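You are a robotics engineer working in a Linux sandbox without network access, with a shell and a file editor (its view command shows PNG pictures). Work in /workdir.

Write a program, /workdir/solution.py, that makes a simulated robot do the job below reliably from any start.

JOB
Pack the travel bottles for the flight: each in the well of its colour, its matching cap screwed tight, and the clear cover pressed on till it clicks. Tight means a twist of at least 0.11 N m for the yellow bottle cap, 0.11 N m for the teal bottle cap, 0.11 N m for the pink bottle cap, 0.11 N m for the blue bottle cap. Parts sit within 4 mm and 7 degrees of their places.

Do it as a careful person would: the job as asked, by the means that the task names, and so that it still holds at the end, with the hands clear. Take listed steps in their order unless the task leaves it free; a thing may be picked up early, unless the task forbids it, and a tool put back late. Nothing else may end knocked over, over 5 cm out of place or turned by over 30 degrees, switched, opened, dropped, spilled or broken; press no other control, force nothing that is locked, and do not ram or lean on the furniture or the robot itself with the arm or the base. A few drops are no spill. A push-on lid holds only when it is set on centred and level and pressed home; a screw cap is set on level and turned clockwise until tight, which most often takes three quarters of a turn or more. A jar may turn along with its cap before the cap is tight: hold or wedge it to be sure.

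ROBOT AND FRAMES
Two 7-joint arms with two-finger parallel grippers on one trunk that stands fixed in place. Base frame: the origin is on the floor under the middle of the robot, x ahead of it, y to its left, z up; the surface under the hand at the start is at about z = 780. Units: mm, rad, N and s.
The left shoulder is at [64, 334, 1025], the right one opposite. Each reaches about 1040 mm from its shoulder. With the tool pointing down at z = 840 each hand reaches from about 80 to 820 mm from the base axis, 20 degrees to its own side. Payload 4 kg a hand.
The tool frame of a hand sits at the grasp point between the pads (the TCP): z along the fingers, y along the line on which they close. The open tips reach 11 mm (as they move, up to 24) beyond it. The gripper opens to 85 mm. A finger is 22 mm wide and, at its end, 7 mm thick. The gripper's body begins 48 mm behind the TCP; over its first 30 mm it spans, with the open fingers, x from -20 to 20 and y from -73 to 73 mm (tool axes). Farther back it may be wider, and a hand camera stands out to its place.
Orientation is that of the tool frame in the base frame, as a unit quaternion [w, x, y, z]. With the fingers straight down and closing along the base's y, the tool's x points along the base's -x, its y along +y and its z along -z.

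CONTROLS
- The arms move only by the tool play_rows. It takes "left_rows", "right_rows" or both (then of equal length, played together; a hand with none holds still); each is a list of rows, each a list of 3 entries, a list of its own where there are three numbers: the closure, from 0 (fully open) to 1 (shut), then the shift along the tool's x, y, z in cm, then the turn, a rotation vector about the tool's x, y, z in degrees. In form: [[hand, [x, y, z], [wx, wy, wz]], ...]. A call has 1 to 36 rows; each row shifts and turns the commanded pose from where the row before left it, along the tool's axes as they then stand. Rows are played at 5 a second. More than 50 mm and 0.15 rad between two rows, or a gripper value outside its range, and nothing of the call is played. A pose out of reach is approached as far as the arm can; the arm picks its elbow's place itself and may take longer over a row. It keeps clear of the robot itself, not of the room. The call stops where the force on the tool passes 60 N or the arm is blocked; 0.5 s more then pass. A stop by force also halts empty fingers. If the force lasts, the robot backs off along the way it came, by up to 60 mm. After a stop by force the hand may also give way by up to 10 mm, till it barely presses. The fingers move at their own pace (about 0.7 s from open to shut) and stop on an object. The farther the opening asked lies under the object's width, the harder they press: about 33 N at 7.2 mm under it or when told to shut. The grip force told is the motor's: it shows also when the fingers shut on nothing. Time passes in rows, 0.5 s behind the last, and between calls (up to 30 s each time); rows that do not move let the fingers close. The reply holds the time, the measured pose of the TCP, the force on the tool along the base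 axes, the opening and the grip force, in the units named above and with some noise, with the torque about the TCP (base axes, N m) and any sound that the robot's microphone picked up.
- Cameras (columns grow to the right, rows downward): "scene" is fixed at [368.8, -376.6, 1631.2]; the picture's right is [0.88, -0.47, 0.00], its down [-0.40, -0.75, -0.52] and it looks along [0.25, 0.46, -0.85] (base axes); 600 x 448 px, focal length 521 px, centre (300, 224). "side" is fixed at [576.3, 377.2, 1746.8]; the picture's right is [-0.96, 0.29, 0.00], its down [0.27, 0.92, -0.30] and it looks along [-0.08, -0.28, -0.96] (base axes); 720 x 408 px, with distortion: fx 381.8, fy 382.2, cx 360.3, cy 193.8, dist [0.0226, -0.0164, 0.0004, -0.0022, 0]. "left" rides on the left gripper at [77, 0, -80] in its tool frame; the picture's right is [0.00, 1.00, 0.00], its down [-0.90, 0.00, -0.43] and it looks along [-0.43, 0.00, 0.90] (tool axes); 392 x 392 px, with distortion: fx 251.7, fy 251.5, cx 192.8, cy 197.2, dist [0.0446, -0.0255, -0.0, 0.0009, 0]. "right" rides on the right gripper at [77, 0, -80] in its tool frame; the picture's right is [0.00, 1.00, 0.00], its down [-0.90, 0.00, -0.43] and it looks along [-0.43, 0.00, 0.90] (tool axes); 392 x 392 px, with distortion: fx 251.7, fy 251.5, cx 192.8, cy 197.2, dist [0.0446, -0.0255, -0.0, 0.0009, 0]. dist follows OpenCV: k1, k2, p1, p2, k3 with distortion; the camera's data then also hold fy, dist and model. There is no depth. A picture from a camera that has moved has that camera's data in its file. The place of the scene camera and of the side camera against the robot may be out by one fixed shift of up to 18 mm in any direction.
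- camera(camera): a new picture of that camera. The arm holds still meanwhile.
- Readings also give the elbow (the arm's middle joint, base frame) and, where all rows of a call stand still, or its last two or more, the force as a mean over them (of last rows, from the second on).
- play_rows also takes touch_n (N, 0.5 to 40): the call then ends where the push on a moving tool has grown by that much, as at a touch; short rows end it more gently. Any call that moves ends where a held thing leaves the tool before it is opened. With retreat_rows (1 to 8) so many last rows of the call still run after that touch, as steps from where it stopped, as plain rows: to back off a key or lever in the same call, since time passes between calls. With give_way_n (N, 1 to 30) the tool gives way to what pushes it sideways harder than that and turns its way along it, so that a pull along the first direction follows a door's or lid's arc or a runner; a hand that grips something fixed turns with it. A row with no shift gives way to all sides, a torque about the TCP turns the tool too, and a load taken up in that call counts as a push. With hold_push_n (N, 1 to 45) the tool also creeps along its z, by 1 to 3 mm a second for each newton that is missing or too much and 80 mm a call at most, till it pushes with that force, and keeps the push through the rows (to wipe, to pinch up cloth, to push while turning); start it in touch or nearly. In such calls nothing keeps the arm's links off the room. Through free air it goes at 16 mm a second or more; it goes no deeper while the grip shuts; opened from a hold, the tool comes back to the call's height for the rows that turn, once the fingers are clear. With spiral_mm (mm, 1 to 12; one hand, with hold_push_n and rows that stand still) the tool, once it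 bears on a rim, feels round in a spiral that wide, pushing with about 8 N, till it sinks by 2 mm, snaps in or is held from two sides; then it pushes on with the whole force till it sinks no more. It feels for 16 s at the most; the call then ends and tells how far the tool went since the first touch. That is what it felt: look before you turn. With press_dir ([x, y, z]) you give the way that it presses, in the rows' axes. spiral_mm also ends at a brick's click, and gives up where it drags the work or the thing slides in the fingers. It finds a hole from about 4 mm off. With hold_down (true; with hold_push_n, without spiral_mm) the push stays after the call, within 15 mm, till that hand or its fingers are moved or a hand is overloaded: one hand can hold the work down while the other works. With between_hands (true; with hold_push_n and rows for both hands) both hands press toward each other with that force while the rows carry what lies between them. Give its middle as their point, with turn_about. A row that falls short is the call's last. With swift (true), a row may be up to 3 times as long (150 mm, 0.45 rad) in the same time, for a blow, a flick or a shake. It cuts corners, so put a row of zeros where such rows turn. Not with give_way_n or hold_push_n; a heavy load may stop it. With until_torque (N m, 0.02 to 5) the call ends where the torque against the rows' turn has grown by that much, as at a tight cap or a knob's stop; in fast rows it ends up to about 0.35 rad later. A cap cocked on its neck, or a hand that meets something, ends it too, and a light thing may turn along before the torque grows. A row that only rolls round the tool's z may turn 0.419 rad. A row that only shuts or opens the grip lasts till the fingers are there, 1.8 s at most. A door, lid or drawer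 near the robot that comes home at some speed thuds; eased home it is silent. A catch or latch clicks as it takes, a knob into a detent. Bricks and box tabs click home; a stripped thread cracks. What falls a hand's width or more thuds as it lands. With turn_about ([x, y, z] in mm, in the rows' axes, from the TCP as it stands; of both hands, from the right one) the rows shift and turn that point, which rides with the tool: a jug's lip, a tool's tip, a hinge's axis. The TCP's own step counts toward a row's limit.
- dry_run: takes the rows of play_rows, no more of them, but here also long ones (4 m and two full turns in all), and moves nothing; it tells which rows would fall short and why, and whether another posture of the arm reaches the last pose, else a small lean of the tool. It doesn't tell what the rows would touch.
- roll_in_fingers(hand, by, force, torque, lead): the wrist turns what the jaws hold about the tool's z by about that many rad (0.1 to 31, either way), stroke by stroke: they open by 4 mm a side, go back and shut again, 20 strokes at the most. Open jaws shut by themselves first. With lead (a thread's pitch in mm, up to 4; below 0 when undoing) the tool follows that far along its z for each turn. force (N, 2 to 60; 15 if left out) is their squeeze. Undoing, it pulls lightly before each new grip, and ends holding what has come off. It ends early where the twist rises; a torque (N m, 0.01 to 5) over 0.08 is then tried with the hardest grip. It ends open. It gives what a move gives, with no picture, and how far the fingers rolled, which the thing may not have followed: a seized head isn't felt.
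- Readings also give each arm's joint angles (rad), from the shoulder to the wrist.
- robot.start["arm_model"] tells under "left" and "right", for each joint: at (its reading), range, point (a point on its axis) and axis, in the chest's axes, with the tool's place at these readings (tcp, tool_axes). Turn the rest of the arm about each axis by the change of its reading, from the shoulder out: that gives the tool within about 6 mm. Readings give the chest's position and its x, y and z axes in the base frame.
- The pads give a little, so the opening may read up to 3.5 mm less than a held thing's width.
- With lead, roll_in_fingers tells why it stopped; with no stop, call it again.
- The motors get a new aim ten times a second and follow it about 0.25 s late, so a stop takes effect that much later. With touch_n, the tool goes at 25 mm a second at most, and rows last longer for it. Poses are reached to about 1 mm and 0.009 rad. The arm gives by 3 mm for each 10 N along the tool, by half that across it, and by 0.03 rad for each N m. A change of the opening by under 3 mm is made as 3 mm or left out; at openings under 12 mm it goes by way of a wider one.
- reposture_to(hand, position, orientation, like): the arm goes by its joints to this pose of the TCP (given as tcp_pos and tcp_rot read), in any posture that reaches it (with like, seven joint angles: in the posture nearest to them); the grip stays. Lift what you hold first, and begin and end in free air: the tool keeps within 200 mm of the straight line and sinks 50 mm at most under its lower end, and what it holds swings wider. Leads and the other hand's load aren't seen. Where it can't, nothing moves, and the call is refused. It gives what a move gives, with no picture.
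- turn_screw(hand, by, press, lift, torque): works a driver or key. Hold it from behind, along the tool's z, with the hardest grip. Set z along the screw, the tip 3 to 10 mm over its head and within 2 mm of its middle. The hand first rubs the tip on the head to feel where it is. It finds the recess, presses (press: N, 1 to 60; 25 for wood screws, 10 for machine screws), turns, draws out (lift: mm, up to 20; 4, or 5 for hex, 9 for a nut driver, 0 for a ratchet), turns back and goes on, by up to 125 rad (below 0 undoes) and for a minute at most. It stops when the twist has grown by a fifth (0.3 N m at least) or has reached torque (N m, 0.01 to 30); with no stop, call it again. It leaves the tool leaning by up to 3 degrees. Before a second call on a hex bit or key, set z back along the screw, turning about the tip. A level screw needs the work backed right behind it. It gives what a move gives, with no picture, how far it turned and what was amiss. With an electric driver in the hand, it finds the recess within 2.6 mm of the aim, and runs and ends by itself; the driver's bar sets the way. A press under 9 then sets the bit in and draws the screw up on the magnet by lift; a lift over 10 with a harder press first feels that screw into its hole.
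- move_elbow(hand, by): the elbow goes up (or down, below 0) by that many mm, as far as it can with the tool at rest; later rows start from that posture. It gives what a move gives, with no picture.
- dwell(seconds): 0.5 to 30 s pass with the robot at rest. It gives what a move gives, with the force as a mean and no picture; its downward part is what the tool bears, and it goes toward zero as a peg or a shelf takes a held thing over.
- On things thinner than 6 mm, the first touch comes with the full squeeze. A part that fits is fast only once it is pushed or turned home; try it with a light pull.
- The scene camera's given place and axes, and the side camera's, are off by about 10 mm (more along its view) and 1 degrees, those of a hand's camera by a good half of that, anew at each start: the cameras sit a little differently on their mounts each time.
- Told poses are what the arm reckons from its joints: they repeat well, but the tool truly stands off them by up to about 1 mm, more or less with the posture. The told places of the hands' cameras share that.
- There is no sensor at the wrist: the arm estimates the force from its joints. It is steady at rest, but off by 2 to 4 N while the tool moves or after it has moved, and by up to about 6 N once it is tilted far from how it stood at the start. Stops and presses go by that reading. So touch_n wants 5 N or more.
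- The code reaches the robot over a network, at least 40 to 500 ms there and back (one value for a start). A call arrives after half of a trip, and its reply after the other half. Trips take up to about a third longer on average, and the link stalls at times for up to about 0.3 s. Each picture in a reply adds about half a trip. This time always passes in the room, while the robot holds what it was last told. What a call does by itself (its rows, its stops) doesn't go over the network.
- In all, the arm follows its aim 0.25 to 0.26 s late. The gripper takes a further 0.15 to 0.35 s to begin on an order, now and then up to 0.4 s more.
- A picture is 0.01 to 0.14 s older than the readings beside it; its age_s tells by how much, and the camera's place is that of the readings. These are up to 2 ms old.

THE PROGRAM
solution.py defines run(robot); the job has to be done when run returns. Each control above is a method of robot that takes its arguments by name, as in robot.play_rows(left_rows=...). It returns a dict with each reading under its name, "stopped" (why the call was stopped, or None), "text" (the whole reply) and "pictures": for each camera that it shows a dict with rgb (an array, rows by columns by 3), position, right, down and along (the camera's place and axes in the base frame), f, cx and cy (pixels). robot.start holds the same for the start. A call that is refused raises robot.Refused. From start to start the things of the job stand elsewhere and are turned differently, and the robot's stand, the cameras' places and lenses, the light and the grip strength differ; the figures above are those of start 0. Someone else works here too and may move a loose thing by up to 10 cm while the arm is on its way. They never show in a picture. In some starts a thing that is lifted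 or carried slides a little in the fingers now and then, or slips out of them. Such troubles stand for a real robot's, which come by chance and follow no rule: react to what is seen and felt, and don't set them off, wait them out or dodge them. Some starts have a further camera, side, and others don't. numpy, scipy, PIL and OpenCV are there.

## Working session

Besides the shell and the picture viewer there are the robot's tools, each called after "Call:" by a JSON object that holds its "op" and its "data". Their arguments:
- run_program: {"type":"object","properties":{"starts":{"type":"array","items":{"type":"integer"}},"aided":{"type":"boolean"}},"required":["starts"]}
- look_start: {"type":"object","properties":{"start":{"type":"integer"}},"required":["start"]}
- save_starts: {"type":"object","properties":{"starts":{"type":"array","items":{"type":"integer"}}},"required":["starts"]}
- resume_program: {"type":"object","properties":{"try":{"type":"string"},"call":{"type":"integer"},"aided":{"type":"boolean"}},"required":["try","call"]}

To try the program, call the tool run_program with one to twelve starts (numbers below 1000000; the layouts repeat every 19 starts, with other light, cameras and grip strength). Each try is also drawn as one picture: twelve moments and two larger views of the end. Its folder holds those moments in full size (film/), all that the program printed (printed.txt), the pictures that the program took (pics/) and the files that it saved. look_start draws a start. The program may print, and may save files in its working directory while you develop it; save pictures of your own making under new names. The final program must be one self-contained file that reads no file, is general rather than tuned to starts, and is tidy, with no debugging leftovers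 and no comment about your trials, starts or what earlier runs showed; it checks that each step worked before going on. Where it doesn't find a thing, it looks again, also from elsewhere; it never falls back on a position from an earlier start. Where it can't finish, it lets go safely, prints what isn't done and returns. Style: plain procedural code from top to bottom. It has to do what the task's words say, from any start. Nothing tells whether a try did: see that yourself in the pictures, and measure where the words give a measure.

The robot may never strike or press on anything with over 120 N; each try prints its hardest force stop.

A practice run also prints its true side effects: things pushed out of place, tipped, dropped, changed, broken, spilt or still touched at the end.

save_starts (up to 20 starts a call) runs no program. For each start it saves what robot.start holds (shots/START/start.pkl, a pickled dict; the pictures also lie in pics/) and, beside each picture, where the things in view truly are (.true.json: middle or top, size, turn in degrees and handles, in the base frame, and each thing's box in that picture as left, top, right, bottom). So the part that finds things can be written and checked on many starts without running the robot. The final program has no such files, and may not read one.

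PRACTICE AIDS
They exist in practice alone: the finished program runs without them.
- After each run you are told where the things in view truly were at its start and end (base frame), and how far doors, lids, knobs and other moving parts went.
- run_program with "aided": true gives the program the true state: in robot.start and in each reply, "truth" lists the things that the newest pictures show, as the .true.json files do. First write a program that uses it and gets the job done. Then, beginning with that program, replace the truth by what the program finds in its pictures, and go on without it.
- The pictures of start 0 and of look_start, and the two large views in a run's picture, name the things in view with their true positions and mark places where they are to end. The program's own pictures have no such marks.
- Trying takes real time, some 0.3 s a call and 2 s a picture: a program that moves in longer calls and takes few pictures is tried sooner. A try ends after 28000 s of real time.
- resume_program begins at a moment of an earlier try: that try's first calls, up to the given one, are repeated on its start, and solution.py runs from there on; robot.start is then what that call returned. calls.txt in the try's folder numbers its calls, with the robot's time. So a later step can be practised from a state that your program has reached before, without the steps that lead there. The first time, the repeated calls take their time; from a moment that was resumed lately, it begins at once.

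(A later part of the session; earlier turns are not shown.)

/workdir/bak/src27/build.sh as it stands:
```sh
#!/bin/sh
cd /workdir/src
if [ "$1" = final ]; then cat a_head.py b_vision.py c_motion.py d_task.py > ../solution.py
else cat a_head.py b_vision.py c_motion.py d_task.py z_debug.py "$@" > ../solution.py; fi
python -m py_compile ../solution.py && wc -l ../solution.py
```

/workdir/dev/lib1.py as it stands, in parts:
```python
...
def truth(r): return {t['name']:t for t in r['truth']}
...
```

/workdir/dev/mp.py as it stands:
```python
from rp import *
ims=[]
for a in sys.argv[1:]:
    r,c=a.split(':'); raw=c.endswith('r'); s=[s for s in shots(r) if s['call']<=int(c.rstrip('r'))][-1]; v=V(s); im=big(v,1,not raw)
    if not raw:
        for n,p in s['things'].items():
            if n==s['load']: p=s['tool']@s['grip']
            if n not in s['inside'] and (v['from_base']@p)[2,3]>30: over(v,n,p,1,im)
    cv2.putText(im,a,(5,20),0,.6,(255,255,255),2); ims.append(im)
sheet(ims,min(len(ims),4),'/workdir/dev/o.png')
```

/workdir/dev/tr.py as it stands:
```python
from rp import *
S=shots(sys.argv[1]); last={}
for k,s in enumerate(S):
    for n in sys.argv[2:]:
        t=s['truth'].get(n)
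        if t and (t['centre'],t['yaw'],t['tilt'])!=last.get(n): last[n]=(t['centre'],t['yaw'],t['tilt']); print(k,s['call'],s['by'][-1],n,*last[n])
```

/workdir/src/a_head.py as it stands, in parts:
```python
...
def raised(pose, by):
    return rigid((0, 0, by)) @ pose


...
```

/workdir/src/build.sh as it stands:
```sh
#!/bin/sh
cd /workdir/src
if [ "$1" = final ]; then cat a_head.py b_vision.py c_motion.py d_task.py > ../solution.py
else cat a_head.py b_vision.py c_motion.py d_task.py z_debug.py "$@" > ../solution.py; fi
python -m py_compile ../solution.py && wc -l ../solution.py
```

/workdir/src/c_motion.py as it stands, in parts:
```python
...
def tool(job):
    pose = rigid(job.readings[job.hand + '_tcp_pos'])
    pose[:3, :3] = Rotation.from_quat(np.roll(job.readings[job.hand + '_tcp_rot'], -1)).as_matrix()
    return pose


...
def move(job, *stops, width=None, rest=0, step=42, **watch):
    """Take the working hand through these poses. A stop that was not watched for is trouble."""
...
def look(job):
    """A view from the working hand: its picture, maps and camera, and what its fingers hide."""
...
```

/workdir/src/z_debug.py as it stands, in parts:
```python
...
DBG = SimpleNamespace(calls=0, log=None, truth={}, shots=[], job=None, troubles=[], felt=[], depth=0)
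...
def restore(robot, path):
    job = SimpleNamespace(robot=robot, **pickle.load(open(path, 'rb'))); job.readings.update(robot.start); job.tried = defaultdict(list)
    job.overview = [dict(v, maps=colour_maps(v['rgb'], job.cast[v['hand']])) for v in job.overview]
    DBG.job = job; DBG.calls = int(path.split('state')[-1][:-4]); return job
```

```bash
cd /workdir/dev; python tr.py 32_381 caddy; ./lg 32_381 60 145
```

```text
0 7 look_at caddy [645.0, -160.0, 805.0] -90.0 0
30 140 look_at caddy [598.0, -163.0, 805.0] -108.0 0
54 292 screw_cap caddy [597.0, -163.0, 805.0] -108.0 0
64 407 screw_cap caddy [598.0, -163.0, 805.0] -108.0 0
85 551 screw_cap caddy [598.0, -162.0, 805.0] -108.0 0
68 mount right [2.8 -0.9 -2.5] [-0.5 0.3 -0. ] [645.2 -160.3 804.3] tilt 0.0 yaw -90.0 ERR [0.2 -0.3 -0.7] T0 y-90.0
68 STEP teal bottle
71 see teal bottle 0.97 [595. -370.5 835.5] tilt 0.2 yaw 89.9 ERR [-0. -0.5 1.5] T0 y-90.0
71 plan teal bottle 1 0.0s ('right', ([595. , -370.6, 859.5, -0.1, -0.1, 0.1]), ([645.1, -132.3, 865.3, 0. , 0. , 0. ]))
75 follow teal bottle 1.00 [-1. 0.4 -0.7] [595.5 -370.2 834.8] tilt 0.3 yaw 90.0 ERR [0.5 -0.2 0.8] T0 y-90.0
80 TROUBLE STOP 10
86 see caddy 0.80 [645.3 -160.3 804.2] tilt 0.0 yaw -90.0 ERR [0.3 -0.3 -0.8] T0 y-90.0
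86 STEP teal bottle
89 see teal bottle 0.96 [572.2 -146.9 835.6] tilt 0.2 yaw -0.9 ERR [0.2 0.1 1.6] T0 y-91.0
89 plan teal bottle 1 0.1s ('right', ([572.1, -147. , 859.6, -0.9, -0.1, 0.1]), ([645.3, -132.3, 865.2, -0. , 0. , 0. ]))
93 follow teal bottle 1.00 [-1.3 -0.1 -1. ] [572.5 -147.1 834.6] tilt 0.2 yaw -0.9 ERR [0.5 -0.1 0.6] T0 y-91.0
99 grip teal bottle shift [-0.4 1.3 0.9] turn [-0. 0. 0.] 0.90 [568.9 -133.6 879.7] tilt 0.1 yaw -89.8 ERR [-0.1 -0.6 -0.3] T0 y-90.0
99 follow caddy 0.97 [-0.5 -0.1 0. ] [644.8 -160.4 804.2] tilt 0.1 yaw -90.0 ERR [-0.2 -0.4 -0.8] T0 y-90.0
101 lowered teal bottle [-0.1 0.1 1.1] 
104 follow teal bottle 0.70 [-0.8 0.8 0.1] [644. -131.7 841.3] tilt 0.1 yaw -89.9 ERR [-1. -0.7 -0.7] T0 y-90.0
104 STEP pink bottle
108 see pink bottle 0.97 [595.3 -460.7 834.8] tilt 0.3 yaw -0.0 ERR [0.3 -0.7 0.8] T0 y-90.0
108 plan pink bottle 1 0.0s ('right', ([595.2, -460.8, 858.8, -0. , -0.2, 0.2]), ([644.8, -188.5, 865.2, 90. , -0. , -0.1]))
112 follow pink bottle 1.00 [0.1 0.2 -0.3] [595.4 -460.5 834.5] tilt 0.3 yaw 0.2 ERR [0.4 -0.5 0.5] T0 y-90.0
118 grip pink bottle shift [0.1 0.3 0.4] turn [0. 0. -0.] 0.12 [569. -188.9 881.7] tilt 0.5 yaw -89.8 ERR [1. -4.9 15.7] T4 y0.0
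118 follow caddy 0.81 [0.4 0.1 -0.1] [645.2 -160.4 804.1] tilt 0.1 yaw -90.2 ERR [0.2 -0.4 -0.9] T0 y-90.0
130 TROUBLE the pink bottle does not go down to its place
140 see caddy 0.76 [598.2 -163.4 804.3] tilt 0.0 yaw -108.0 ERR [0.2 -0.4 -0.7] T0 y-108.0
143 see caddy 0.75 [597.9 -163.2 804.3] tilt 0.0 yaw -108.1 ERR [-0.1 -0.2 -0.7] T0 y-108.0
143 STEP pink bottle
```

```bash
cd /workdir/dev; ./lg 32_381 112 133 a; echo; ./lg 32_31 110 131; echo;  ./lg 32_310 128 150; echo; ./lg 32_390 88 112;  python mp.py 32_381:118 32_31:119 32_310:138 32_390:100
```

```text
112 follow pink bottle 1.00 [0.1 0.2 -0.3] [595.4 -460.5 834.5] tilt 0.3 yaw 0.2 ERR [0.4 -0.5 0.5] T0 y-90.0
113 . r 3 {'touch_n': 10} [594.8 -460.5 858.1 -0. -0.5 0.3] w 58.0 F [-0.3 2.1 -1.2] Mz 0.01 
114 . r 2 [594.8 -460.4 858.5 0. -0.2 -0. ] w 34.7 F [-0.8 1.4 -0.1] Mz -0.04 
115 . r 2 [594.8 -460.4 878.5 0. -0.2 -0. ] w 34.7 F [0.1 1.6 -2.8] Mz -0.04 
117 . r 23 [568.8 -189.1 906.1 90.2 -0.4 0.2] w 34.7 F [-0.1 0.6 -1.9] Mz 0.04 
118 grip pink bottle shift [0.1 0.3 0.4] turn [0. 0. -0.] 0.12 [569. -188.9 881.7] tilt 0.5 yaw -89.8 ERR [1. -4.9 15.7] T4 y0.0
118 follow caddy 0.81 [0.4 0.1 -0.1] [645.2 -160.4 804.1] tilt 0.1 yaw -90.2 ERR [0.2 -0.4 -0.9] T0 y-90.0
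119 . r 5 [644.4 -188.1 907.7 89.9 -0.2 -0.2] w 34.7 F [-1.3 2.1 1.2] Mz -0.12 
120 . r 2 {'touch_n': 6} [644.3 -188.3 907.7 89.9 -0.1 -0.2] w 34.7 F [-0.5 1.3 -0.6] Mz -0.02 STOP 1
121 . r 3 [642.9 -188.4 913.2 89.9 -0.1 -0.2] w 34.7 F [-0.9 1.4 -2.2] Mz 0.09 
122 . r 2 {'touch_n': 6} [642.9 -188.8 907.4 89.9 -0.1 -0.2] w 34.7 F [-0.9 1.6 -1.2] Mz -0.09 STOP 1
123 . r 3 [646. -188.5 913.3 89.9 0.3 -0. ] w 34.7 F [-0.6 1.4 -0.8] Mz 0.03 
124 . r 2 {'touch_n': 6} [647.2 -188.2 901.3 89.7 0.2 -0.4] w 34.7 F [-0.5 2.5 -2.4] Mz -0.04 STOP 1
125 . r 3 [643.8 -186.7 907.8 89.7 -0.2 0.5] w 34.7 F [-0.2 1.2 -1.5] Mz -0.01 
126 . r 2 {'touch_n': 6} [644.3 -187.2 884. 90.2 -0. 0.2] w 34.7 F [-1.1 1.8 0.4] Mz -0.04 STOP 2
127 . r 3 [645.1 -188.8 889.5 89.7 -0.1 -0.2] w 34.7 F [-1. 2.5 -1.6] Mz -0.18 
128 . r 1 {'touch_n': 6} [645.3 -189.3 883.7 89.5 -0.1 -0.2] w 34.7 F [-2.3 1.2 -1. ] Mz -0.19 STOP 1
129 . r 3 [644.8 -189.5 889.5 90.2 -0.1 -0.1] w 34.7 F [-1.5 1.7 -1.2] Mz -0.08 
130 . r 1 {'touch_n': 6} [644.4 -189.6 883.9 90.2 -0.1 -0.2] w 34.7 F [-1.8 0.1 0.6] Mz 0.01 STOP 1
130 TROUBLE the pink bottle does not go down to its place
131 . r 3 [644.4 -188.7 904.4 90.2 -0.1 -0.2] w 34.7 F [0.6 1.5 -1.6] Mz -0.02 
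133 . r 13 [460.3 -28.8 887.8 89.8 0.1 0.2] w 36.9 F [-0.7 2.8 -1.4] Mz 0.0 

113 follow yellow bottle 1.00 [-0.3 -0.1 -0.1] [755.5 -309.8 834.5] tilt 0.2 yaw -0.1 ERR [0.5 0.2 0.5] T0 y-90.0
119 grip yellow bottle shift [-3.6 -0.3 9.4] turn [-0. -0. 0.] 0.13 [618.2 73.6 871.6] tilt 0.1 yaw -89.6 ERR [2.2 4.6 6.6] T20 y-91.0
119 follow caddy 0.81 [-0. -0.5 -0.1] [696.3 -9.8 803.4] tilt 0.1 yaw -90.0 ERR [1.3 0.2 -1.6] T0 y-90.0
131 TROUBLE the yellow bottle does not go down to its place

128 see yellow bottle 0.96 [757.2 -458.8 835.6] tilt 0.4 yaw -0.1 ERR [2.2 1.2 1.6] T0 y-90.0
128 plan yellow bottle 1 0.0s ('right', ([755.6, -458.7, 859.4, -0. , -9.8, -0.3]), ([697.6, -74.9, 864.4, 90.2, -10. , 0.2]))
132 follow yellow bottle 1.00 [0.5 0.2 -0.6] [757.7 -458.6 835. ] tilt 0.4 yaw -0.1 ERR [2.7 1.4 1. ] T0 y-90.0
138 grip yellow bottle shift [-0.8 0.9 1.3] turn [0. 0. -0.] 0.52 [624.2 -72.7 880.9] tilt 0.5 yaw -89.9 ERR [1.2 2.3 -0.1] T1 y0.0
138 follow caddy 0.59 [-0.1 -1.1 -0. ] [697.7 -158.3 803.6] tilt 0.2 yaw -89.9 ERR [2.7 1.7 -1.4] T0 y-90.0
150 TROUBLE the yellow bottle does not go down to its place

90 see blue bottle 0.98 [757.2 -362.4 835. ] tilt 0.1 yaw 89.6 ERR [1.2 0.6 1. ] T0 y-90.0
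90 plan blue bottle 1 0.0s ('right', ([755.4, -362.5, 858.9, -0.5, -10. , 0.1]), ([696.6, -236.2, 865.3, -0.3, -10. , -0. ]))
94 follow blue bottle 1.00 [-0.8 0.1 -0.1] [757.7 -362.3 834.9] tilt 0.1 yaw 89.5 ERR [1.7 0.7 0.9] T0 y-90.0
100 grip blue bottle shift [-0.6 -0.5 1.7] turn [-0. 0. -0.] 0.90 [621.2 -235.1 879.4] tilt 0.2 yaw -90.4 ERR [0.2 0.9 -0.6] T0 y-91.0
100 follow caddy 0.86 [-0.3 0.4 -0.3] [698.6 -151.9 804.1] tilt 0.1 yaw -90.2 ERR [0.6 1.1 -0.9] T0 y-90.0
104 lowered blue bottle [-1.4 -0.1 5.8] FELT
107 follow blue bottle 1.00 [0.9 -0.3 0.1] [699.2 -236.2 841.2] tilt 0.1 yaw -90.6 ERR [0.2 0.8 -0.8] T0 y-91.0
107 STEP pink bottle
111 see pink bottle 0.97 [646.9 -451.6 835.8] tilt 0.1 yaw 89.5 ERR [0.9 0.4 1.8] T0 y-90.0
111 plan pink bottle 1 0.0s ('right', ([646.9, -451.6, 859.8, -0.5, -0.1, 0. ]), ([698.5, -179.9, 865.1, 89.8, 0. , 0.1]))
```

View /workdir/dev/o.png

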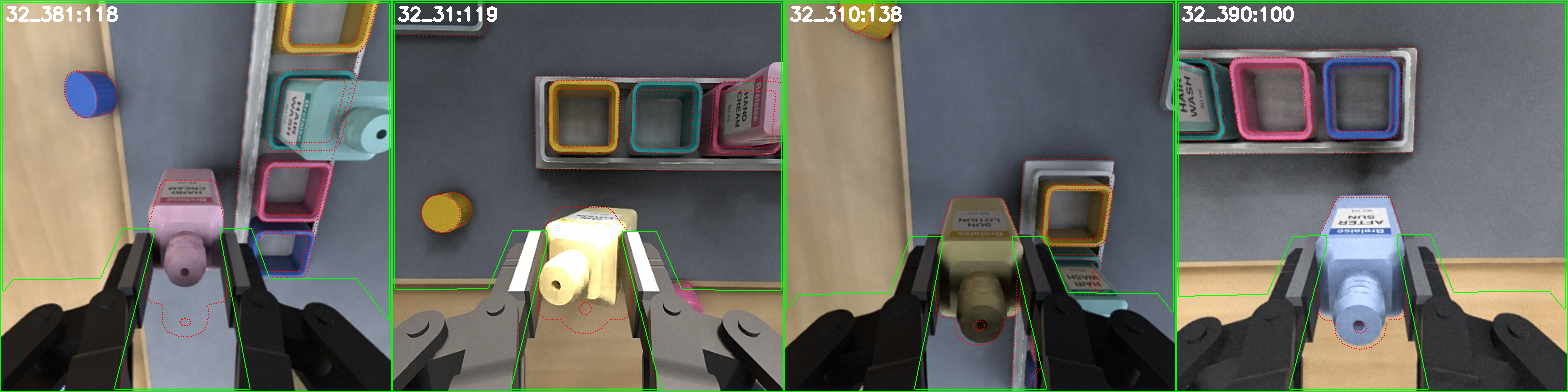

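```bash
cd /workdir/dev; ./lg 32_310 137 162 a; echo; ./lg 32_390 99 105 a; echo; ./lg 32_31 119 135 a | cut -c1-110;
```

```text
137 . r 26 [623.3 -74.1 906.1 90.1 -10.5 0.1] w 35.0 F [0.4 -0.8 0.7] Mz 0.09 
138 grip yellow bottle shift [-0.8 0.9 1.3] turn [0. 0. -0.] 0.52 [624.2 -72.7 880.9] tilt 0.5 yaw -89.9 ERR [1.2 2.3 -0.1] T1 y0.0
138 follow caddy 0.59 [-0.1 -1.1 -0. ] [697.7 -158.3 803.6] tilt 0.2 yaw -89.9 ERR [2.7 1.7 -1.4] T0 y-90.0
139 . r 4 [697. -75.7 905.7 90.1 -9.6 0.3] w 35.0 F [-0.7 1.1 -0.1] Mz 0.04 
140 . r 2 {'touch_n': 6} [696.4 -76. 872.5 90.1 -9.6 0.3] w 35.0 F [-0.1 0.6 0.9] Mz 0.03 STOP 2
141 . r 3 [694.5 -75.4 878. 90.1 -10. 0.1] w 35.0 F [-0.3 1.2 0. ] Mz 0.02 
142 . r 1 {'touch_n': 6} [695. -75.2 872.3 90.1 -10. 0.1] w 35.0 F [-1.8 -0.5 1.9] Mz 0.07 STOP 1
143 . r 3 [697.7 -75.4 878.6 90.1 -10.1 0.2] w 35.0 F [-2.9 -0.6 1. ] Mz 0.0 
144 . r 1 {'touch_n': 6} [697.9 -76.1 872.6 90.1 -10.1 0.2] w 35.0 F [-2.3 -1.4 0.3] Mz 0.12 STOP 1
145 . r 3 [698.5 -74.6 878.5 90.1 -9.7 -0. ] w 35.0 F [-3.1 -1.6 -0.9] Mz -0.01 
146 . r 1 {'touch_n': 6} [697.8 -73.8 872.3 89.9 -9.3 -0.1] w 35.0 F [-0.1 -1.5 2.4] Mz 0.0 STOP 1
147 . r 3 [696.5 -75.8 878.7 90.5 -10.7 0.3] w 35.0 F [-1. -0.6 -1.1] Mz 0.0 
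148 . r 1 {'touch_n': 6} [696.3 -75.5 872.8 90.3 -10.7 0.6] w 35.0 F [-1.5 4.4 0.7] Mz 0.07 STOP 1
149 . r 3 [696.7 -75.8 878.8 90.3 -10.1 0.1] w 35.0 F [-1.9 3.1 -1.7] Mz -0.01 
150 . r 1 {'touch_n': 6} [697.3 -75.6 872.4 90.2 -9.9 -0. ] w 35.0 F [-0.4 2.2 -1.6] Mz 0.03 STOP 1
150 TROUBLE the yellow bottle does not go down to its place
151 . r 3 [697.4 -77. 892.4 90.2 -9.6 -0. ] w 35.0 F [0.1 0. -2.3] Mz 0.05 
153 . r 9 [518.1 -60.7 888. 90.3 -10.1 -0.1] w 35.0 F [-1.6 0.8 -0.1] Mz 0.04 
154 . r 3 {'touch_n': 6} [519. -60.5 855.5 90.2 -10.1 -0.1] w 35.0 F [-0.1 1.2 -0.3] Mz 0.15 STOP 2
155 . r 2 [519. -60.5 855.5 90.2 -10.1 -0.1] w 45.2 F [-0.1 1.2 -0.7] Mz 0.16 
156 . r 3 [519.1 -70.4 909.4 90.2 -10.1 -0.1] w 45.2 F [0.4 -0.4 0. ] Mz 0.0 
158 . r 1 [519. -69.7 948.3 90.3 -10.1 -0.2] w 45.2 F [0.3 1.1 -0.6] Mz 0.08 
159 . r 15 [646.4 -159.2 962.9 -0.1 -17. 0.1] w 85.1 F [0.1 1.9 0.3] Mz 0.02 
160 see caddy 0.69 [697.1 -158.2 803.6] tilt 0.2 yaw -89.9 ERR [1.1 1.8 -1.4] T0 y-90.0
160 STEP yellow bottle
162 . r 8 [468.7 -58.7 965.3 -0. -17. 0.1] w 85.1 F [-0.3 2.6 0.9] Mz -0.08 

99 . r 11 [619.7 -235.7 905. -0.5 -10.1 0.2] w 34.4 F [2.3 0.5 0.7] Mz -0.05 
100 grip blue bottle shift [-0.6 -0.5 1.7] turn [-0. 0. -0.] 0.90 [621.2 -235.1 879.4] tilt 0.2 yaw -90.4 ERR [0.2 0.9 -0.6] T0 y-91.0
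100 follow caddy 0.86 [-0.3 0.4 -0.3] [698.6 -151.9 804.1] tilt 0.1 yaw -90.2 ERR [0.6 1.1 -0.9] T0 y-90.0
101 . r 5 [697.3 -236.7 906.6 -0. -9.6 0.1] w 34.4 F [0.1 0.4 -1.1] Mz 0.1 
102 . r 2 {'touch_n': 6} [696.6 -236.6 888.5 -0. -9.6 0.1] w 34.4 F [0. 0.8 -2.3] Mz 0.11 STOP 2
103 . r 3 [695.8 -236.4 896. -0.4 -10.3 -0.2] w 34.4 F [1.7 0. -2.6] Mz 0.12 
104 . r 1 {'touch_n': 6} [695.2 -236.4 872.5 -0.4 -10.3 -0.2] w 34.4 F [0.5 0.3 1.6] Mz 0.28 STOP 1
104 lowered blue bottle [-1.4 -0.1 5.8] FELT
105 . r 2 [695.2 -236.4 872.5 -0.4 -10.3 -0.2] w 44.8 F [0.7 0.4 0.9] Mz 0.28 

119 grip yellow bottle shift [-3.6 -0.3 9.4] turn [-0. -0. 0.] 0.13 [618.2 73.6 871.6] tilt 0.1 yaw -89.6 ERR 
119 follow caddy 0.81 [-0. -0.5 -0.1] [696.3 -9.8 803.4] tilt 0.1 yaw -90.0 ERR [1.3 0.2 -1.6] T0 y-90.0
120 . r 5 [693. 73.3 913.3 0. -19.7 -0.2] w 35.3 F [1.1 -0.4 -0.3] Mz -0.06 
121 . r 2 {'touch_n': 6} [693.9 74.6 902.7 -0. -19.8 0.1] w 35.3 F [1.7 0.3 2.2] Mz -0.02 STOP 1
122 . r 3 [691. 73. 908.3 0. -19.8 -0. ] w 35.3 F [1.2 -0.5 0.2] Mz -0.19 
123 . r 2 {'touch_n': 6} [691.6 73. 903.3 -0.1 -20.5 0.1] w 35.3 F [3.6 0.9 1.9] Mz 0.04 STOP 1
124 . r 3 [693.8 74.3 909.4 0.2 -19.5 -0.5] w 35.3 F [1.8 -0.6 -0.7] Mz -0.24 
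125 . r 2 {'touch_n': 6} [694.2 75.2 902.6 0.2 -19.5 -0.5] w 35.3 F [0.6 0.3 1.2] Mz 0.03 STOP 1
126 . r 3 [693.4 74.9 909.2 -0.1 -19.7 0.4] w 35.3 F [2.2 -0.9 -1.1] Mz -0.27 
127 . r 2 {'touch_n': 6} [693. 75.5 902.3 -0.1 -20.3 0.5] w 35.3 F [1.3 0. 1.1] Mz -0.11 STOP 1
128 . r 3 [693.4 71.6 907.8 0. -19.5 -0.1] w 35.3 F [1.3 -1.5 -0.1] Mz -0.08 
129 . r 2 {'touch_n': 6} [693.4 72.8 903.3 0.2 -19.7 -0.3] w 35.6 F [-0.5 0.2 4.1] Mz 0.05 STOP 1
130 . r 3 [693.3 72.2 909.3 0.3 -19.6 -0.2] w 35.3 F [1.2 0. -1.4] Mz -0.23 
131 . r 2 {'touch_n': 6} [692.8 74. 902.9 0.2 -19.9 -0. ] w 36.0 F [1.1 -0.3 0. ] Mz 0.06 STOP 1
131 TROUBLE the yellow bottle does not go down to its place
132 . r 3 [693.2 72.8 923.2 0.2 -19.9 -0. ] w 35.3 F [2. -0.9 -2.3] Mz -0.22 
134 . r 9 [516.3 89.5 896.5 0.2 -19.9 -0. ] w 35.3 F [0.7 0. -1.2] Mz -0.22 
135 . r 3 {'touch_n': 6} [517.4 90.2 867.6 0.2 -19.9 -0. ] w 35.3 F [0.9 -0.9 2. ] Mz 0.03 STOP 1
```

```bash
cd /workdir/dev; ./lg 32_310 506 530 a| cut -c1-150; echo; ./lg 32_41 486 494 a | cut -c1-150; echo; ./lg 32_31 312 320 a | cut -c1-150; echo; ./lg 32_311 527 536 a | cut -c1-150
```

```text
506 . r 1 [490.8 -482.1 1097.4 0.2 -0.2 0.2] w 85.1 F [0.3 1.9 1.5] Mz 0.03 
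507 . r 17 [625.3 119.2 976.5 -0.6 -19.5 0.2] w 82.5 F [0.8 0.6 2. ] Mz -0.03 
508 follow cover 0.74 [-0.9 -0.2 -0. ] [651.5 120.3 852.3] tilt 0.6 yaw 89.6 ERR [1.5 1.3 0.3] T0 y-90.0
509 . r 3 {'touch_n': 10} [649.6 120. 914.8 -0.6 -19.5 0.2] w 82.5 F [0.1 -0.2 2. ] Mz 0.1 
510 . r 2 [649.6 120.2 915.1 -0.4 -19.6 -0.5] w 59.3 F [-0.3 2.2 1.4] Mz -0.01 
511 . r 2 [649.5 120.3 935.7 -0.3 -19.6 -0.5] w 59.3 F [-2.4 2.8 -1.3] Mz -0.01 
513 . r 12 [573.5 -154.8 935.2 -1.2 -20. 0.3] w 56.2 F [-0.3 -0.7 -0.2] Mz 0.04 
514 grip cover shift [-3.5 0.9 4.4] turn [0. -0.1 -0.2] 0.25 [574.9 -155.4 867.4] tilt 0.3 yaw -90.9 ERR [7.9 -0.4 10.4] T0 y-94.0
514 follow caddy 0.59 [0.7 0.2 0. ] [701.2 -157.2 804. ] tilt 0.0 yaw -91.2 ERR [2.2 1.8 -1. ] T0 y-91.0
515 . r 9 [699.7 -156.7 1047.1 -1.4 -20. -0.1] w 56.2 F [0. 0.3 1.6] Mz -0.03 
516 . r 4 {'touch_n': 6} [700.6 -155.2 962.3 -1.4 -20. 0. ] w 56.2 F [-2.1 0.6 0.5] Mz -0.05 STOP 4
517 . r 3 [697.5 -156.7 968.4 -1.4 -20. 0. ] w 56.2 F [-2.7 0. 0.6] Mz 0.0 
518 . r 2 {'touch_n': 6} [697.9 -156.2 962.2 -1.4 -20. -0.1] w 56.2 F [0.1 0.3 3.7] Mz -0.04 STOP 1
519 . r 3 [701.5 -156.5 968.4 -1.4 -20. 0. ] w 56.2 F [0.3 0.6 1.6] Mz 0.09 
520 . r 2 {'touch_n': 6} [702.9 -157.7 950.9 -1.6 -20.3 0.6] w 56.2 F [-0.3 -1.4 1.3] Mz 0.14 STOP 2
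521 . r 3 [698.9 -153.1 957. -1.2 -19.8 -0.4] w 56.2 F [1.7 1. 0.4] Mz 0.03 
522 . r 1 {'touch_n': 6} [700.4 -153.2 952.2 -1.3 -19.9 0.1] w 56.2 F [0.9 -1.8 2.8] Mz 0.27 STOP 1
523 . r 3 [698.8 -158.3 958. -1.7 -20.2 -0.4] w 56.2 F [-0.5 -1. -0.6] Mz 0.02 
524 . r 1 {'touch_n': 6} [699.3 -158. 952.5 -1.8 -20.1 0.1] w 56.2 F [-0.2 1.4 0.9] Mz -0.03 STOP 1
525 . r 3 [699.2 -156.1 957.4 -1.1 -19.9 -0.3] w 56.2 F [1.7 0.4 1.2] Mz 0.01 
526 . r 1 {'touch_n': 6} [700. -156.5 951.4 -1. -19.8 -0.3] w 56.2 F [-0.8 1.2 -1.5] Mz -0.05 STOP 1
526 TROUBLE the cover does not go down to its place
527 . r 3 [699.1 -155.9 971.7 -1.1 -19.9 -0.3] w 56.2 F [0.2 1. -2.2] Mz 0.06 
529 . r 12 [499.1 -149.2 949.5 -1.1 -19.9 -0.1] w 56.2 F [0.1 0.6 0.3] Mz -0.05 
530 . r 4 {'touch_n': 6} [499.7 -148.8 922.4 -1.1 -19.9 -0.1] w 56.2 F [-1.1 1.9 1.7] Mz -0.03 STOP 1

486 . l 16 [564.2 -108.3 935.5 -0.9 -29.7 0.2] w 59.7 F [0.7 -2.5 -2.7] Mz 0.18 
487 grip cover shift [0.4 -0.2 1.3] turn [-0.1 -0.1 0.1] 0.53 [569.3 -108. 872.8] tilt 0.5 yaw -90.9 ERR [0.3 0. -1.2] T0 y-91.0
487 follow caddy 0.50 [2. -0.6 0.1] [695.6 -109.9 803.2] tilt 0.3 yaw -90.9 ERR [1.6 0.1 -1.8] T0 y-91.0
488 . l 9 [689.8 -109.3 1041.8 -0.6 -29.8 -0.1] w 59.7 F [1.5 -2.8 -2.2] Mz 0.24 
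489 . l 4 {'touch_n': 6} [691.7 -109. 932.4 -0.6 -29.7 -0.1] w 59.7 F [-0.9 -2.9 -1.5] Mz 0.21 STOP 4
490 . l 3 [688. -111. 939.6 -1.2 -29.8 -0. ] w 59.7 F [0.4 -2.2 -3.7] Mz 0.06 
491 . l 1 {'touch_n': 6} [689.1 -110.3 923.7 -0.6 -29.9 -0.1] w 59.7 F [1.4 -0.9 0.1] Mz 0.18 STOP 1
491 lowered cover [-1.4 -0.4 0.3] FELT
492 . l 12 [688.4 -109.6 922.4 -0.7 -30.1 -0.2] w 59.7 F [2. -0.9 -0.5] Mz 0.28 heard=snap
493 . l 2 [688.7 -110.1 923.4 -0.7 -30.1 -0.2] w 69.5 F [0.5 -1.4 -2.1] Mz 0.15 
494 . l 4 [660.9 -109.4 970.5 -0.7 -30.1 -0.2] w 69.5 F [-1.4 -1.9 -0.3] Mz 0.04 

312 . l 19 [620.3 18.4 932.4 0.2 -10. -0. ] w 28.4 F [-0.2 0.4 -1.9] Mz 0.05 
313 grip teal cap shift [-0.4 0.3 0.8] turn [-0. 0. 0.] 0.88 [622.5 18.1 913.8] tilt 0.0 yaw -89.8 ERR [-0.5 1.1 -2.2] T0 y155.0
313 follow mouth 1.00 [2.8 -0. 0. ] [697.4 18.6 841.2] tilt 0.1 yaw -89.6
313 neck [2.8 -0. 0. ] 1.00 [697.5 18.6 841.2] tilt 0.1 yaw -89.6 ERR [1.5 0.6 -0.8] T0 y-180.0
314 . l 4 [694.8 19.1 933.8 0.6 -9.8 -0.3] w 28.4 F [-0.3 0.5 -1.1] Mz 0.13 
315 . l 1 {'touch_n': 6} [695.8 18.6 913.9 0.6 -9.9 -0.1] w 28.4 F [0.3 1.5 0.3] Mz 0.2 STOP 1
316 . l 3 [693. 18.7 920. 0.1 -9.9 -0.1] w 28.4 F [-0.2 0.9 -0.9] Mz 0.03 
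317 . l 1 {'touch_n': 6} [693. 18.9 902.9 0.3 -9.9 -0. ] w 28.4 F [2.6 0.7 0.6] Mz 0.14 STOP 1
317 lowered teal cap [-2.3 -0. -1.4] FELT
318 . l 2 [693. 18.9 902.8 0.3 -9.9 -0. ] w 38.3 F [2.7 0.7 0. ] Mz 0.14 
319 . l 4 [683.6 19.3 957. 0.3 -10. -0. ] w 38.3 F [-0.3 0.3 0.6] Mz 0.15 

527 . r 15 [571. -137.4 933.2 0.5 -0.2 -0.3] w 28.8 F [-0.2 0.1 -0.7] Mz 0.0 
528 grip pink cap shift [0.2 -0.1 -1.3] turn [-0. 0. 0.] 0.88 [571.3 -137.4 916.5] tilt 0.4 yaw -89.5 ERR [-2.7 -0.4 -2.5] T0 y-149.0
528 follow mouth 1.00 [-0.3 1.2 -0. ] [642.9 -136.5 841.6] tilt 0.0 yaw -89.6
528 neck [-0.3 1.2 -0. ] 1.00 [642.9 -136.5 841.6] tilt 0.0 yaw -89.6 ERR [-0.1 -0.5 -0.4] T0 y1.0
529 . r 4 [642.1 -137. 932.4 0.7 0. -0. ] w 28.8 F [0.2 -0.1 -0.1] Mz 0.16 
530 . r 1 {'touch_n': 6} [643.2 -136.2 911.4 0.1 0.1 0. ] w 28.8 F [-1. 0.9 1.1] Mz 0.0 STOP 1
531 . r 3 [640.3 -136.7 917.1 0.1 0. -0. ] w 28.8 F [-0.3 1.6 -0.8] Mz -0.12 
532 . r 1 {'touch_n': 6} [640.8 -136.7 900.6 0.6 0. -0. ] w 28.8 F [1.4 -0.1 1.2] Mz -0.03 STOP 1
532 lowered pink cap [-1.9 -0.1 -2.2] FELT
533 . r 2 [640.8 -136.7 900.6 0.6 0. -0. ] w 37.6 F [1.6 -0.2 0.7] Mz -0.03 
534 . r 4 [640.8 -136.7 956. 0.6 0. -0. ] w 37.6 F [0.8 0.8 -0.8] Mz -0.27 
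536 . r 1 [640.9 -136.5 955.4 0.6 0. -0. ] w 37.6 F [0.5 0.5 -1.1] Mz -0.22 
```

```bash
cd /workdir/dev; cat > s2.py <<'E'
import re,glob,sys,numpy as np
np.set_printoptions(precision=1,suppress=True,linewidth=200)
def vec(s): return [np.array(x.split(),float) for x in re.findall(r'\[([^\]]*)\]',s)]
kind=sys.argv[1]; n=0; LK=[]
for d in sorted(sum([glob.glob(f'../runs/0{r}_*') for r in sys.argv[2:]],[])):
    L=[l for l in open(d+'/log.txt') if 'picture' not in l]
    for k,l in enumerate(L):
        if re.search(f'grip .*{kind} shift',l) and 'ERR' in l:
            zs=[]; end=''
            for x in L[k+1:k+20]:
                if 'touch_n' in x: zs.append(vec(x)[0][2]); lean=vec(x)[0][3:5]
                if 'lowered' in x or 'TROUBLE' in x: end=x; break
            lk=float(re.search(r'\] (\S+) \[[^\]]*\] tilt',l)[1]); e=vec(l)[-1]; T=int(re.search(r' T(\d+) ',l)[1])
            bad=abs(e[2]+1)>3 or np.hypot(*e[:2])>4.5 or T>3
            LK.append((lk,bad)); n+=1
            if len(zs)>1 or bad: print(d[9:11]+'_'+d[17:],l.split()[0],'home' if 'follow' in L[k+1] else 'spot','lk',lk,'sh',vec(l)[0],'err',e,'T',T,np.array(zs),lean.round(),'TROUBLE'*('TROU' in end))
LK=np.array(LK); print(n,np.percentile(LK[LK[:,1]==0,0],[0,1,5,10,50])*100)
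E
python s2.py bottle 24 26 27 32; python s2.py cap 27 32;  python s2.py cover 24 26 27 32
```

```text
24_212 101 spot lk 0.63 sh [ 0.7 -1.3  1. ] err [-1.2  3.9  1.8] T 89 [810.1] [90. 20.] 
24_212 213 spot lk 0.59 sh [ 0.2 -0.9  2.8] err [-0.5 -0.5 -0.9] T 87 [810.4] [90. -0.] 
24_214 105 spot lk 0.29 sh [ 0.5 -0.3  3.3] err [ 0.2  0.6 -3.6] T 90 [807.4] [90. -0.] 
24_216 238 home lk 0.32 sh [-0.2 -1.   4.4] err [-1.4 -0.9 -4.7] T 0 [866.2] [90.  0.] 
24_221 181 spot lk 0.37 sh [-0.1  1.8  2.7] err [ 1.6  0.5 -3.5] T 90 [806.8] [90.  0.] 
24_221 260 spot lk 0.19 sh [5.1 0.4 5.2] err [  7.7 -14.8  -6.6] T 39 [848.5] [-60.  45.] 
24_222 207 spot lk 0.19 sh [ 0.8 -0.5  0.5] err [-0.1 -0.1 -1.4] T 90 [807.1] [90. 20.] 
26_212 174 spot lk 0.74 sh [ 0.2 -0.6  0. ] err [-1.   0.6 -0.7] T 90 [807.2] [90. -0.] 
26_212 210 home lk 0.19 sh [ 0.9 -1.4  3.3] err [-1.4  0.2 -4.8] T 0 [864.9] [90. -0.] 
26_215 116 home lk 0.26 sh [-4.1 -0.7 11.7] err [-26.8   0.4 -21.4] T 62 [866.8] [  0. -20.] TROUBLE
26_215 146 spot lk 0.25 sh [3.1 0.2 8.5] err [ 0.1 -5.5 -9.3] T 80 [813.6] [90. 20.] 
26_215 204 home lk 0.18 sh [0.4 0.  8.6] err [-19.5   0.1 -20.8] T 67 [862.2] [ 0. -0.] TROUBLE
26_215 229 spot lk 0.32 sh [ 2.1 -0.2  5.7] err [ 0.4 -5.7 -8.2] T 82 [810.8] [90. 20.] 
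26_215 270 home lk -0.01 sh [ 0.1 -0.9  2.7] err [-0.4 -0.1 -4.3] T 0 [864.5] [90. -0.] 
26_215 307 home lk 0.17 sh [-0.7 -0.8  4.6] err [-0.8 -1.2 -4.9] T 0 [866.2] [90.  0.] 
26_215 348 home lk 0.09 sh [ 0.2 -0.9  4.2] err [-0.4 -1.  -5. ] T 0 [864.8] [90.  0.] 
26_217 120 home lk 0.08 sh [ 0.   0.7 10.4] err [  0.7   9.2 -14.1] T 35 [887.3 886.9 886.8 885.7 886.9 886.8] [90. -0.] TROUBLE
26_217 157 spot lk 0.53 sh [ 2.6 -0.9  2.5] err [-1.3 -5.6  0.2] T 3 [853.] [-119.   45.] 
26_217 240 spot lk 0.6 sh [ 0.2 -1.1  3.5] err [-1.8  0.3 -2.5] T 90 [809.4] [90.  0.] 
26_217 260 spot lk 0.49 sh [ 3.  -1.2  2.8] err [-1.1 -5.5  0.3] T 3 [853.3] [-120.   45.] 
26_218 151 spot lk 0.61 sh [-0.9 -0.6  0.5] err [-0.1  0.8  0.3] T 90 [809.2] [90. -0.] 
26_219 102 spot lk 0.69 sh [-1.2  0.5 -0.5] err [ 1.4 -1.   1.7] T 90 [809.2] [ 90. -20.] 
26_219 182 spot lk 0.39 sh [-0.8  0.6  4.1] err [ 0.6 -1.6 -2.7] T 90 [809.2] [90.  0.] 
27_307 119 spot lk 0.5 sh [-1.2 -1.  -1.5] err [-0.9  0.8  1.3] T 90 [807.6] [90. -0.] 
27_307 137 spot lk 0.45 sh [-0.   0.8  0.8] err [ 0.8 -0.8  0.1] T 5 [849.9] [90. 45.] 
27_312 100 home lk 0.58 sh [-0.8  1.1  0.5] err [0.7 0.3 2.4] T 0 [869.1] [90. -0.] 
27_316 100 spot lk 0.37 sh [-1.1  1.4  2.3] err [ 0.9  0.1 -2. ] T 90 [808.5] [90.  0.] 
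27_317 147 spot lk 0.57 sh [-0.3 -0.8 -0.3] err [-0.5 -0.7 -2. ] T 90 [805.5] [90. 20.] 
32_31 119 home lk 0.13 sh [-3.6 -0.3  9.4] err [2.2 4.6 6.6] T 20 [902.7 903.3 902.6 902.3 903.3 902.9] [  0. -20.] TROUBLE
32_31 183 spot lk 0.49 sh [0.5 0.7 0.4] err [ 0.8  0.7 -1.3] T 90 [807.2] [90.  0.] 
32_31 201 spot lk 0.42 sh [-0.8  0.3 -0.9] err [1.  1.  0.2] T 4 [848.] [91. 45.] 
32_310 81 home lk 0.52 sh [-1.2 -0.4  4.8] err [ 1.3  1.7 -4.5] T 1 [866.4] [0. 0.] 
32_310 138 home lk 0.52 sh [-0.8  0.9  1.3] err [ 1.2  2.3 -0.1] T 1 [872.5 872.3 872.6 872.3 872.8 872.4] [ 90. -10.] TROUBLE
32_311 240 spot lk 0.68 sh [ 0.4 -0.2 -0. ] err [ 0.3 -1.1 -1.9] T 91 [806.] [90. 20.] 
32_381 118 home lk 0.12 sh [0.1 0.3 0.4] err [ 1.  -4.9 15.7] T 4 [907.7 907.4 901.3 884.  883.7 883.9] [90. -0.] TROUBLE
32_381 194 spot lk 0.5 sh [0.4 0.5 2.6] err [1.2 0.5 0.2] T 4 [851.9] [-48.  45.] 
32_390 100 home lk 0.9 sh [-0.6 -0.5  1.7] err [ 0.2  0.9 -0.6] T 0 [888.5 872.5] [ -0. -10.] 
32_397 81 home lk 0.5 sh [-1.3  1.2  6.2] err [-1.2 -1.5 -4.7] T 0 [867.2] [-1.  0.] 
32_398 138 spot lk 0.3 sh [-0.8  0.8  2.3] err [ 0.8  0.7 -2. ] T 90 [808.4] [90.  0.] 
32_41 81 home lk 0.02 sh [-2.2 -0.1 13.1] err [ 2.3 -0.  33.1] T 0 [] [90. -0.] TROUBLE
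32_41 158 spot lk 0.36 sh [0.  0.2 1.8] err [ 0.4  0.9 -3.3] T 90 [806.9] [90.  0.] 
202 [-21.   -9.9  16.1  24.6  64. ]
27_307 195 spot lk 0.37 sh [-0.1  0.1  4.6] err [ 1.4 -0.6 -3.7] T 30 [814.5] [-15.  -0.] 
27_307 389 spot lk 0.65 sh [-0.1 -0.5  3.5] err [ 1.7 -0.8 -2.8] T 23 [813.9] [-31.   0.] 
27_309 196 spot lk 0.65 sh [-0.1  1.1  1.5] err [ 3.2  0.3 -0.4] T 26 [823.2] [29. -0.] 
27_309 268 spot lk 0.49 sh [-0.1 -0.7 -0.5] err [ 0.5  0.6 -2.5] T 25 [810.6] [-31.  -0.] 
27_309 288 home lk 0.91 sh [ 0.   0.9 -0.8] err [-1.4 -1.  -4.1] T 0 [910.3 900.1] [-1. -0.] 
27_309 371 home lk 0.92 sh [ 0.4  1.  -0.4] err [-2.3 -1.5 -4. ] T 1 [911.  900.3] [-1.  0.] 
27_311 180 spot lk 0.83 sh [-0.5  0.4  3.2] err [ 2.  -2.2  1.6] T 16 [815.4] [-45.  -0.] 
27_311 292 spot lk 0.54 sh [-0.1  0.2  0.6] err [ 1.4 -0.7 -2.2] T 31 [811.6] [-30.   0.] 
27_311 366 spot lk 0.64 sh [-0.   0.2  2.3] err [ 0.4  0.1 -2.9] T 26 [812.3] [-31.   0.] 
27_312 281 spot lk 0.74 sh [-0.1  1.6  4. ] err [ 0.5 -0.9 -1.7] T 22 [814.7] [30. -0.] 
27_313 159 spot lk 0.59 sh [ 0.1 -0.1  3.4] err [ 1.1 -0.2 -1.9] T 26 [814.5] [-16.   0.] 
27_316 257 spot lk 0.74 sh [-0.1 -0.1  1.1] err [-2.4  1.8 -3.7] T 24 [810.] [-31.   0.] 
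27_316 331 spot lk 0.54 sh [-0.1  1.5  3.1] err [ 1.4 -0.3 -2. ] T 22 [813.3] [45.  0.] 
27_319 157 spot lk 0.93 sh [-0.2  1.2  3.8] err [ 1.2 -0.4  0.3] T 15 [823.9] [30. -0.] 
27_319 346 spot lk 0.56 sh [-0.   0.3  1.6] err [ 2.4 -2.  -1.8] T 30 [814.] [-31.  -0.] 
32_31 295 spot lk 0.48 sh [-0.  -0.1  2.2] err [ 1.3 -0.  -1.8] T 23 [812.9] [-30.  -0.] 
32_31 313 home lk 0.88 sh [-0.4  0.3  0.8] err [-0.5  1.1 -2.2] T 0 [913.9 902.9] [  0. -10.] 
32_31 369 spot lk 0.54 sh [-0.1 -0.2  4.5] err [ 0.7  1.3 -1.9] T 21 [814.1] [45.  0.] 
32_310 194 spot lk 0.71 sh [-0.2  0.   2.7] err [ 1.9 -1.3 -1. ] T 22 [814.2] [-30.   0.] 
32_311 298 spot lk 0.67 sh [-0.  -0.6  3.2] err [-0.5  0.3 -4.6] T 29 [812.] [45.  0.] 
32_311 410 spot lk 0.59 sh [-0.   0.5  3.5] err [ 0.7 -0.7 -4.2] T 28 [813.3] [-30.   0.] 
32_311 490 spot lk 0.64 sh [0.  0.4 2.5] err [ 1.7 -0.7 -3.2] T 25 [812.3] [-30.   0.] 
32_311 528 home lk 0.88 sh [ 0.2 -0.1 -1.3] err [-2.7 -0.4 -2.5] T 0 [911.4 900.6] [1. 0.] 
32_381 233 spot lk 0.78 sh [-0.  -0.2  3.5] err [-0.3 -0.  -1.9] T 23 [823.8] [-34.   0.] 
32_382 217 spot lk 0.88 sh [-0.1 -0.1 -0.7] err [-2.7  0.7 -3.8] T 21 [807.7] [-30.  -0.] 
32_382 351 spot lk 0.66 sh [-0.1 -0.1  0.3] err [ 0.9 -1.  -1.3] T 26 [812.1] [-45.   0.] 
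32_382 371 home lk 0.89 sh [ 0.2 -0.1  0.4] err [-0.3  0.7 -4.3] T 0 [901.1] [0. 0.] 
32_390 221 spot lk 0.61 sh [-0.1  0.4  1.4] err [ 0.6 -1.2 -2.5] T 25 [812.1] [-29.   0.] 
32_390 318 spot lk 0.54 sh [-0.2  0.4 -0.3] err [ 0.6 -1.  -2. ] T 27 [811.1] [-30.  -0.] 
32_391 212 spot lk 0.2 sh [0.  0.9 2. ] err [ 0.1 -0.6 -3.3] T 32 [812.6] [-30.   0.] 
32_391 292 spot lk 0.84 sh [-0.2  0.7  1.6] err [ 0.2 -0.1 -2. ] T 20 [812.2] [-30.   0.] 
32_398 193 spot lk 0.8 sh [-0.2  0.2  4.2] err [ 1.3  0.1 -1.8] T 19 [823.6] [30.  0.] 
32_41 215 spot lk 0.51 sh [ 0.1 -1.   4.6] err [ 0.5  0.4 -3.7] T 26 [814.1] [-30.   0.] 
32_41 410 spot lk 0.33 sh [-0.1  0.1  1.2] err [ 0.2 -0.7 -1.9] T 26 [812.9] [-30.  -0.] 
32_81 372 spot lk 0.46 sh [0.1 0.5 3. ] err [ 2.8  1.6 -2. ] T 26 [814.3] [30.  0.] 
32_81 445 spot lk 0.19 sh [ 0.1  0.3 11.3] err [  1.3  -1.7 -13.8] T 31 [811.7] [-45.   0.] 
32_81 526 spot lk 0.38 sh [-0.1  0.1  3.9] err [ 1.4  1.3 -0.7] T 17 [814.7] [45. -0.] 
124 [42.  44.7 55.2 75.  90. ]
24_222 860 spot lk 0.01 sh [-0.  -0.2  2.4] err [-0.2 -0.6  0.3] T 88 [824.8] [-1. -0.] 
24_222 881 home lk 0.4 sh [ 3.6 -0.3  0.9] err [-3.4 -0.3  2. ] T 6 [947.  935.1 934.1 923.8] [ -2. -44.] 
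26_217 673 spot lk 0.27 sh [-0.2  0.3  3.6] err [-1.7  0.9 -0. ] T 89 [825.9] [-2. -0.] 
26_217 691 home lk 0.42 sh [-6.   0.3  7.8] err [-1.1  3.3 -7.6] T 4 [939.5 938.6 934.6] [ -2. -44.] 
27_313 430 home lk 0.59 sh [-0.9  0.2  1. ] err [ 0.9 -0.4  0.7] T 1 [942.7 932.7 934.4 933.5 934.  933.5] [ -0. -20.] TROUBLE
27_316 464 home lk 0.76 sh [0.7 0.1 1.7] err [ 0.2 -0.3  1. ] T 0 [935.5 926.2] [ -0. -20.] 
32_310 514 home lk 0.25 sh [-3.5  0.9  4.4] err [ 7.9 -0.4 10.4] T 0 [962.3 962.2 950.9 952.2 952.5 951.4] [ -1. -20.] TROUBLE
32_41 487 home lk 0.53 sh [ 0.4 -0.2  1.3] err [ 0.3  0.  -1.2] T 0 [932.4 923.7] [ -1. -30.] 
29 [41.  42.1 46.8 51.3 62.5]
```

```bash
cd /workdir/src; cat resume.sh t_resume.py; cp -r /workdir/src /workdir/bak/src32; ls ../runs/032_start310/*.pkl | head -8; cat > t_ledge.py <<'E'


def test(robot):
    job = restore(robot, '/workdir/runs/032_start310/state124.pkl'); job.hand = 'right'; job.width['right'] = 22; job.load = 'yellow bottle'
    def show(tag):
        look(job); r = job.readings
        print(tag, tool(job)[:3, 3], r['right_ft_force'], r['right_wrist_torque'], [(DBG.truth[n]['centre'], DBG.truth[n]['yaw'], DBG.truth[n]['tilt']) for n in ('yellow bottle', 'caddy')])
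    show('at')
    for n in 10, 15, 25:
        move(job, raised(tool(job), 860 - tool(job)[2, 3]), touch_n=n); show(n)
    move(job, width=45, rest=2); show('open')
E

```

```text
#!/bin/bash
# resume.sh RUN_START CALL [only-one-step]
d=$(printf "/workdir/runs/%03d_start%s" ${1%_*} ${1#*_})
cat > /workdir/src/t_resume.py <<F
def test(robot):
    job = restore(robot, '$d/state$2.pkl'); job.readings.setdefault('heard', '')
    steps = [(seat_bottle, c + ' bottle') for c in WELLS] + [(close_bottle, c + ' cap') for c in WELLS] + [(press_cover, 'cover')]
    for step, name in [s for s in steps if s[1] not in job.inside][:${3:-9}]: persist(job, step, [name])
    get_clear(job); travel(job, parking(job), FULLY_OPEN)
F
/workdir/src/build.sh t_resume.py
def test(robot):
    job = restore(robot, '/workdir/runs/020_start37/state481.pkl'); job.readings.setdefault('heard', '')
    steps = [(seat_bottle, c + ' bottle') for c in WELLS] + [(close_bottle, c + ' cap') for c in WELLS] + [(press_cover, 'cover')]
    for step, name in [s for s in steps if s[1] not in job.inside][:9]: persist(job, step, name)
    get_clear(job); travel(job, parking(job), FULLY_OPEN)
../runs/032_start310/shots.pkl
../runs/032_start310/state105.pkl
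../runs/032_start310/state124.pkl
../runs/032_start310/state160.pkl
../runs/032_start310/state178.pkl
../runs/032_start310/state198.pkl
../runs/032_start310/state253.pkl
../runs/032_start310/state276.pkl
```

```bash
cd /workdir/src; ./build.sh t_ledge.py; sed -n 138,142p ../runs/032_start310/calls.txt | cut -c1-150
```

```text
1263 ../solution.py
138 216.5 s camera
139 218.2 s play_rows
140 220.6 s play_rows
141 221.8 s play_rows
142 223.0 s play_rows
```

Call:
{"op": "resume_program", "data": {"try": "032_start310", "call": 140, "aided": true}}

```text
start 310: the program ran to its end; ended at 227 s after 9 calls; force stops 0; side effects: none; picture: runs/033_start310/film.png
truly, at the start (base frame, mm): bottle caddy middle [695.0, -160.0, 805.0], turned -90.0 degrees; yellow travel bottle middle [755.0, -460.0, 834.0], turned -90.0 degrees; teal travel bottle middle [645.0, -370.0, 834.0], turned -90.0 degrees; pink travel bottle middle [645.0, -460.0, 834.0], turned -90.0 degrees; blue travel bottle middle [755.0, -370.0, 834.0], turned -90.0 degrees; yellow bottle cap middle [548.0, 62.0, 795.0], turned -130.0 degrees; teal bottle cap middle [673.0, 253.0, 799.0], turned -4.0 degrees; pink bottle cap middle [685.0, 100.0, 799.0], turned -90.0 degrees; blue bottle cap middle [615.0, 100.0, 799.0], turned -90.0 degrees; clear caddy cover middle [795.0, 120.0, 852.0], turned -90.0 degrees
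truly, at the end (base frame, mm): bottle caddy middle [696.0, -160.0, 805.0], turned -90.0 degrees; yellow travel bottle middle [696.0, -76.0, 842.0], turned 0.0 degrees; teal travel bottle middle [697.0, -132.0, 842.0], turned -90.0 degrees; pink travel bottle middle [696.0, -189.0, 842.0], turned 0.0 degrees; blue travel bottle middle [696.0, -244.0, 842.0], turned -90.0 degrees; yellow bottle cap middle [548.0, 62.0, 795.0], turned -130.0 degrees; teal bottle cap middle [673.0, 253.0, 799.0], turned -4.0 degrees; pink bottle cap middle [685.0, 100.0, 799.0], turned -90.0 degrees; blue bottle cap middle [615.0, 100.0, 799.0], turned -90.0 degrees; clear caddy cover middle [795.0, 120.0, 852.0], turned -90.0 degrees; grey felt board middle [725.0, -160.0, 784.0], turned -90.0 degrees; leaflet middle [1010.0, -160.0, 913.0], turned -90.0 degrees
truly, parts that move: middle table drawer slides from 0 (shut) to 340 (open) mm: 0 at the start, 0 to 0 on the way, 0 at the end; iron heat dial turns from 0 (shut) to 270 (open) degrees: 0 at the start, 0 to 0 on the way, 0 at the end; left hasp turns from 0 (shut) to 100 (open) degrees: 100 at the start, 100 to 100 on the way, 100 at the end
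at [696.3 -76.1 872.6] [-0.1, 0.6, 0.9] [-0.13, 0.14, 0.03] [([696.0, -77.0, 843.0], 0.0, 2), ([695.0, -160.0, 805.0], -90.0, 0)]
10 [696.  -76.  872.6] [-0.7, -0.8, 1.4] [0.07, 0.12, 0.04] [([696.0, -77.0, 843.0], 0.0, 2), ([695.0, -160.0, 805.0], -90.0, 0)]
15 [696.6 -75.8 872.4] [-2.1, 0.0, 1.4] [-0.05, -0.16, -0.04] [([696.0, -77.0, 843.0], 0.0, 2), ([695.0, -160.0, 805.0], -90.0, 0)]
25 [696.6 -74.8 871.6] [-6.6, -1.7, 15.5] [-0.26, 0.04, -0.12] [([696.0, -77.0, 842.0], 0.0, 1), ([695.0, -160.0, 805.0], -90.0, 0)]
open [696.5 -74.9 871.7] [0.1, -1.5, 1.2] [0.22, 0.12, 0.05] [([696.0, -76.0, 842.0], 0.0, 0), ([696.0, -160.0, 805.0], -90.0, 0)]
inside 3 calls 133 pics 5 cpu 1 [] 0 []
```

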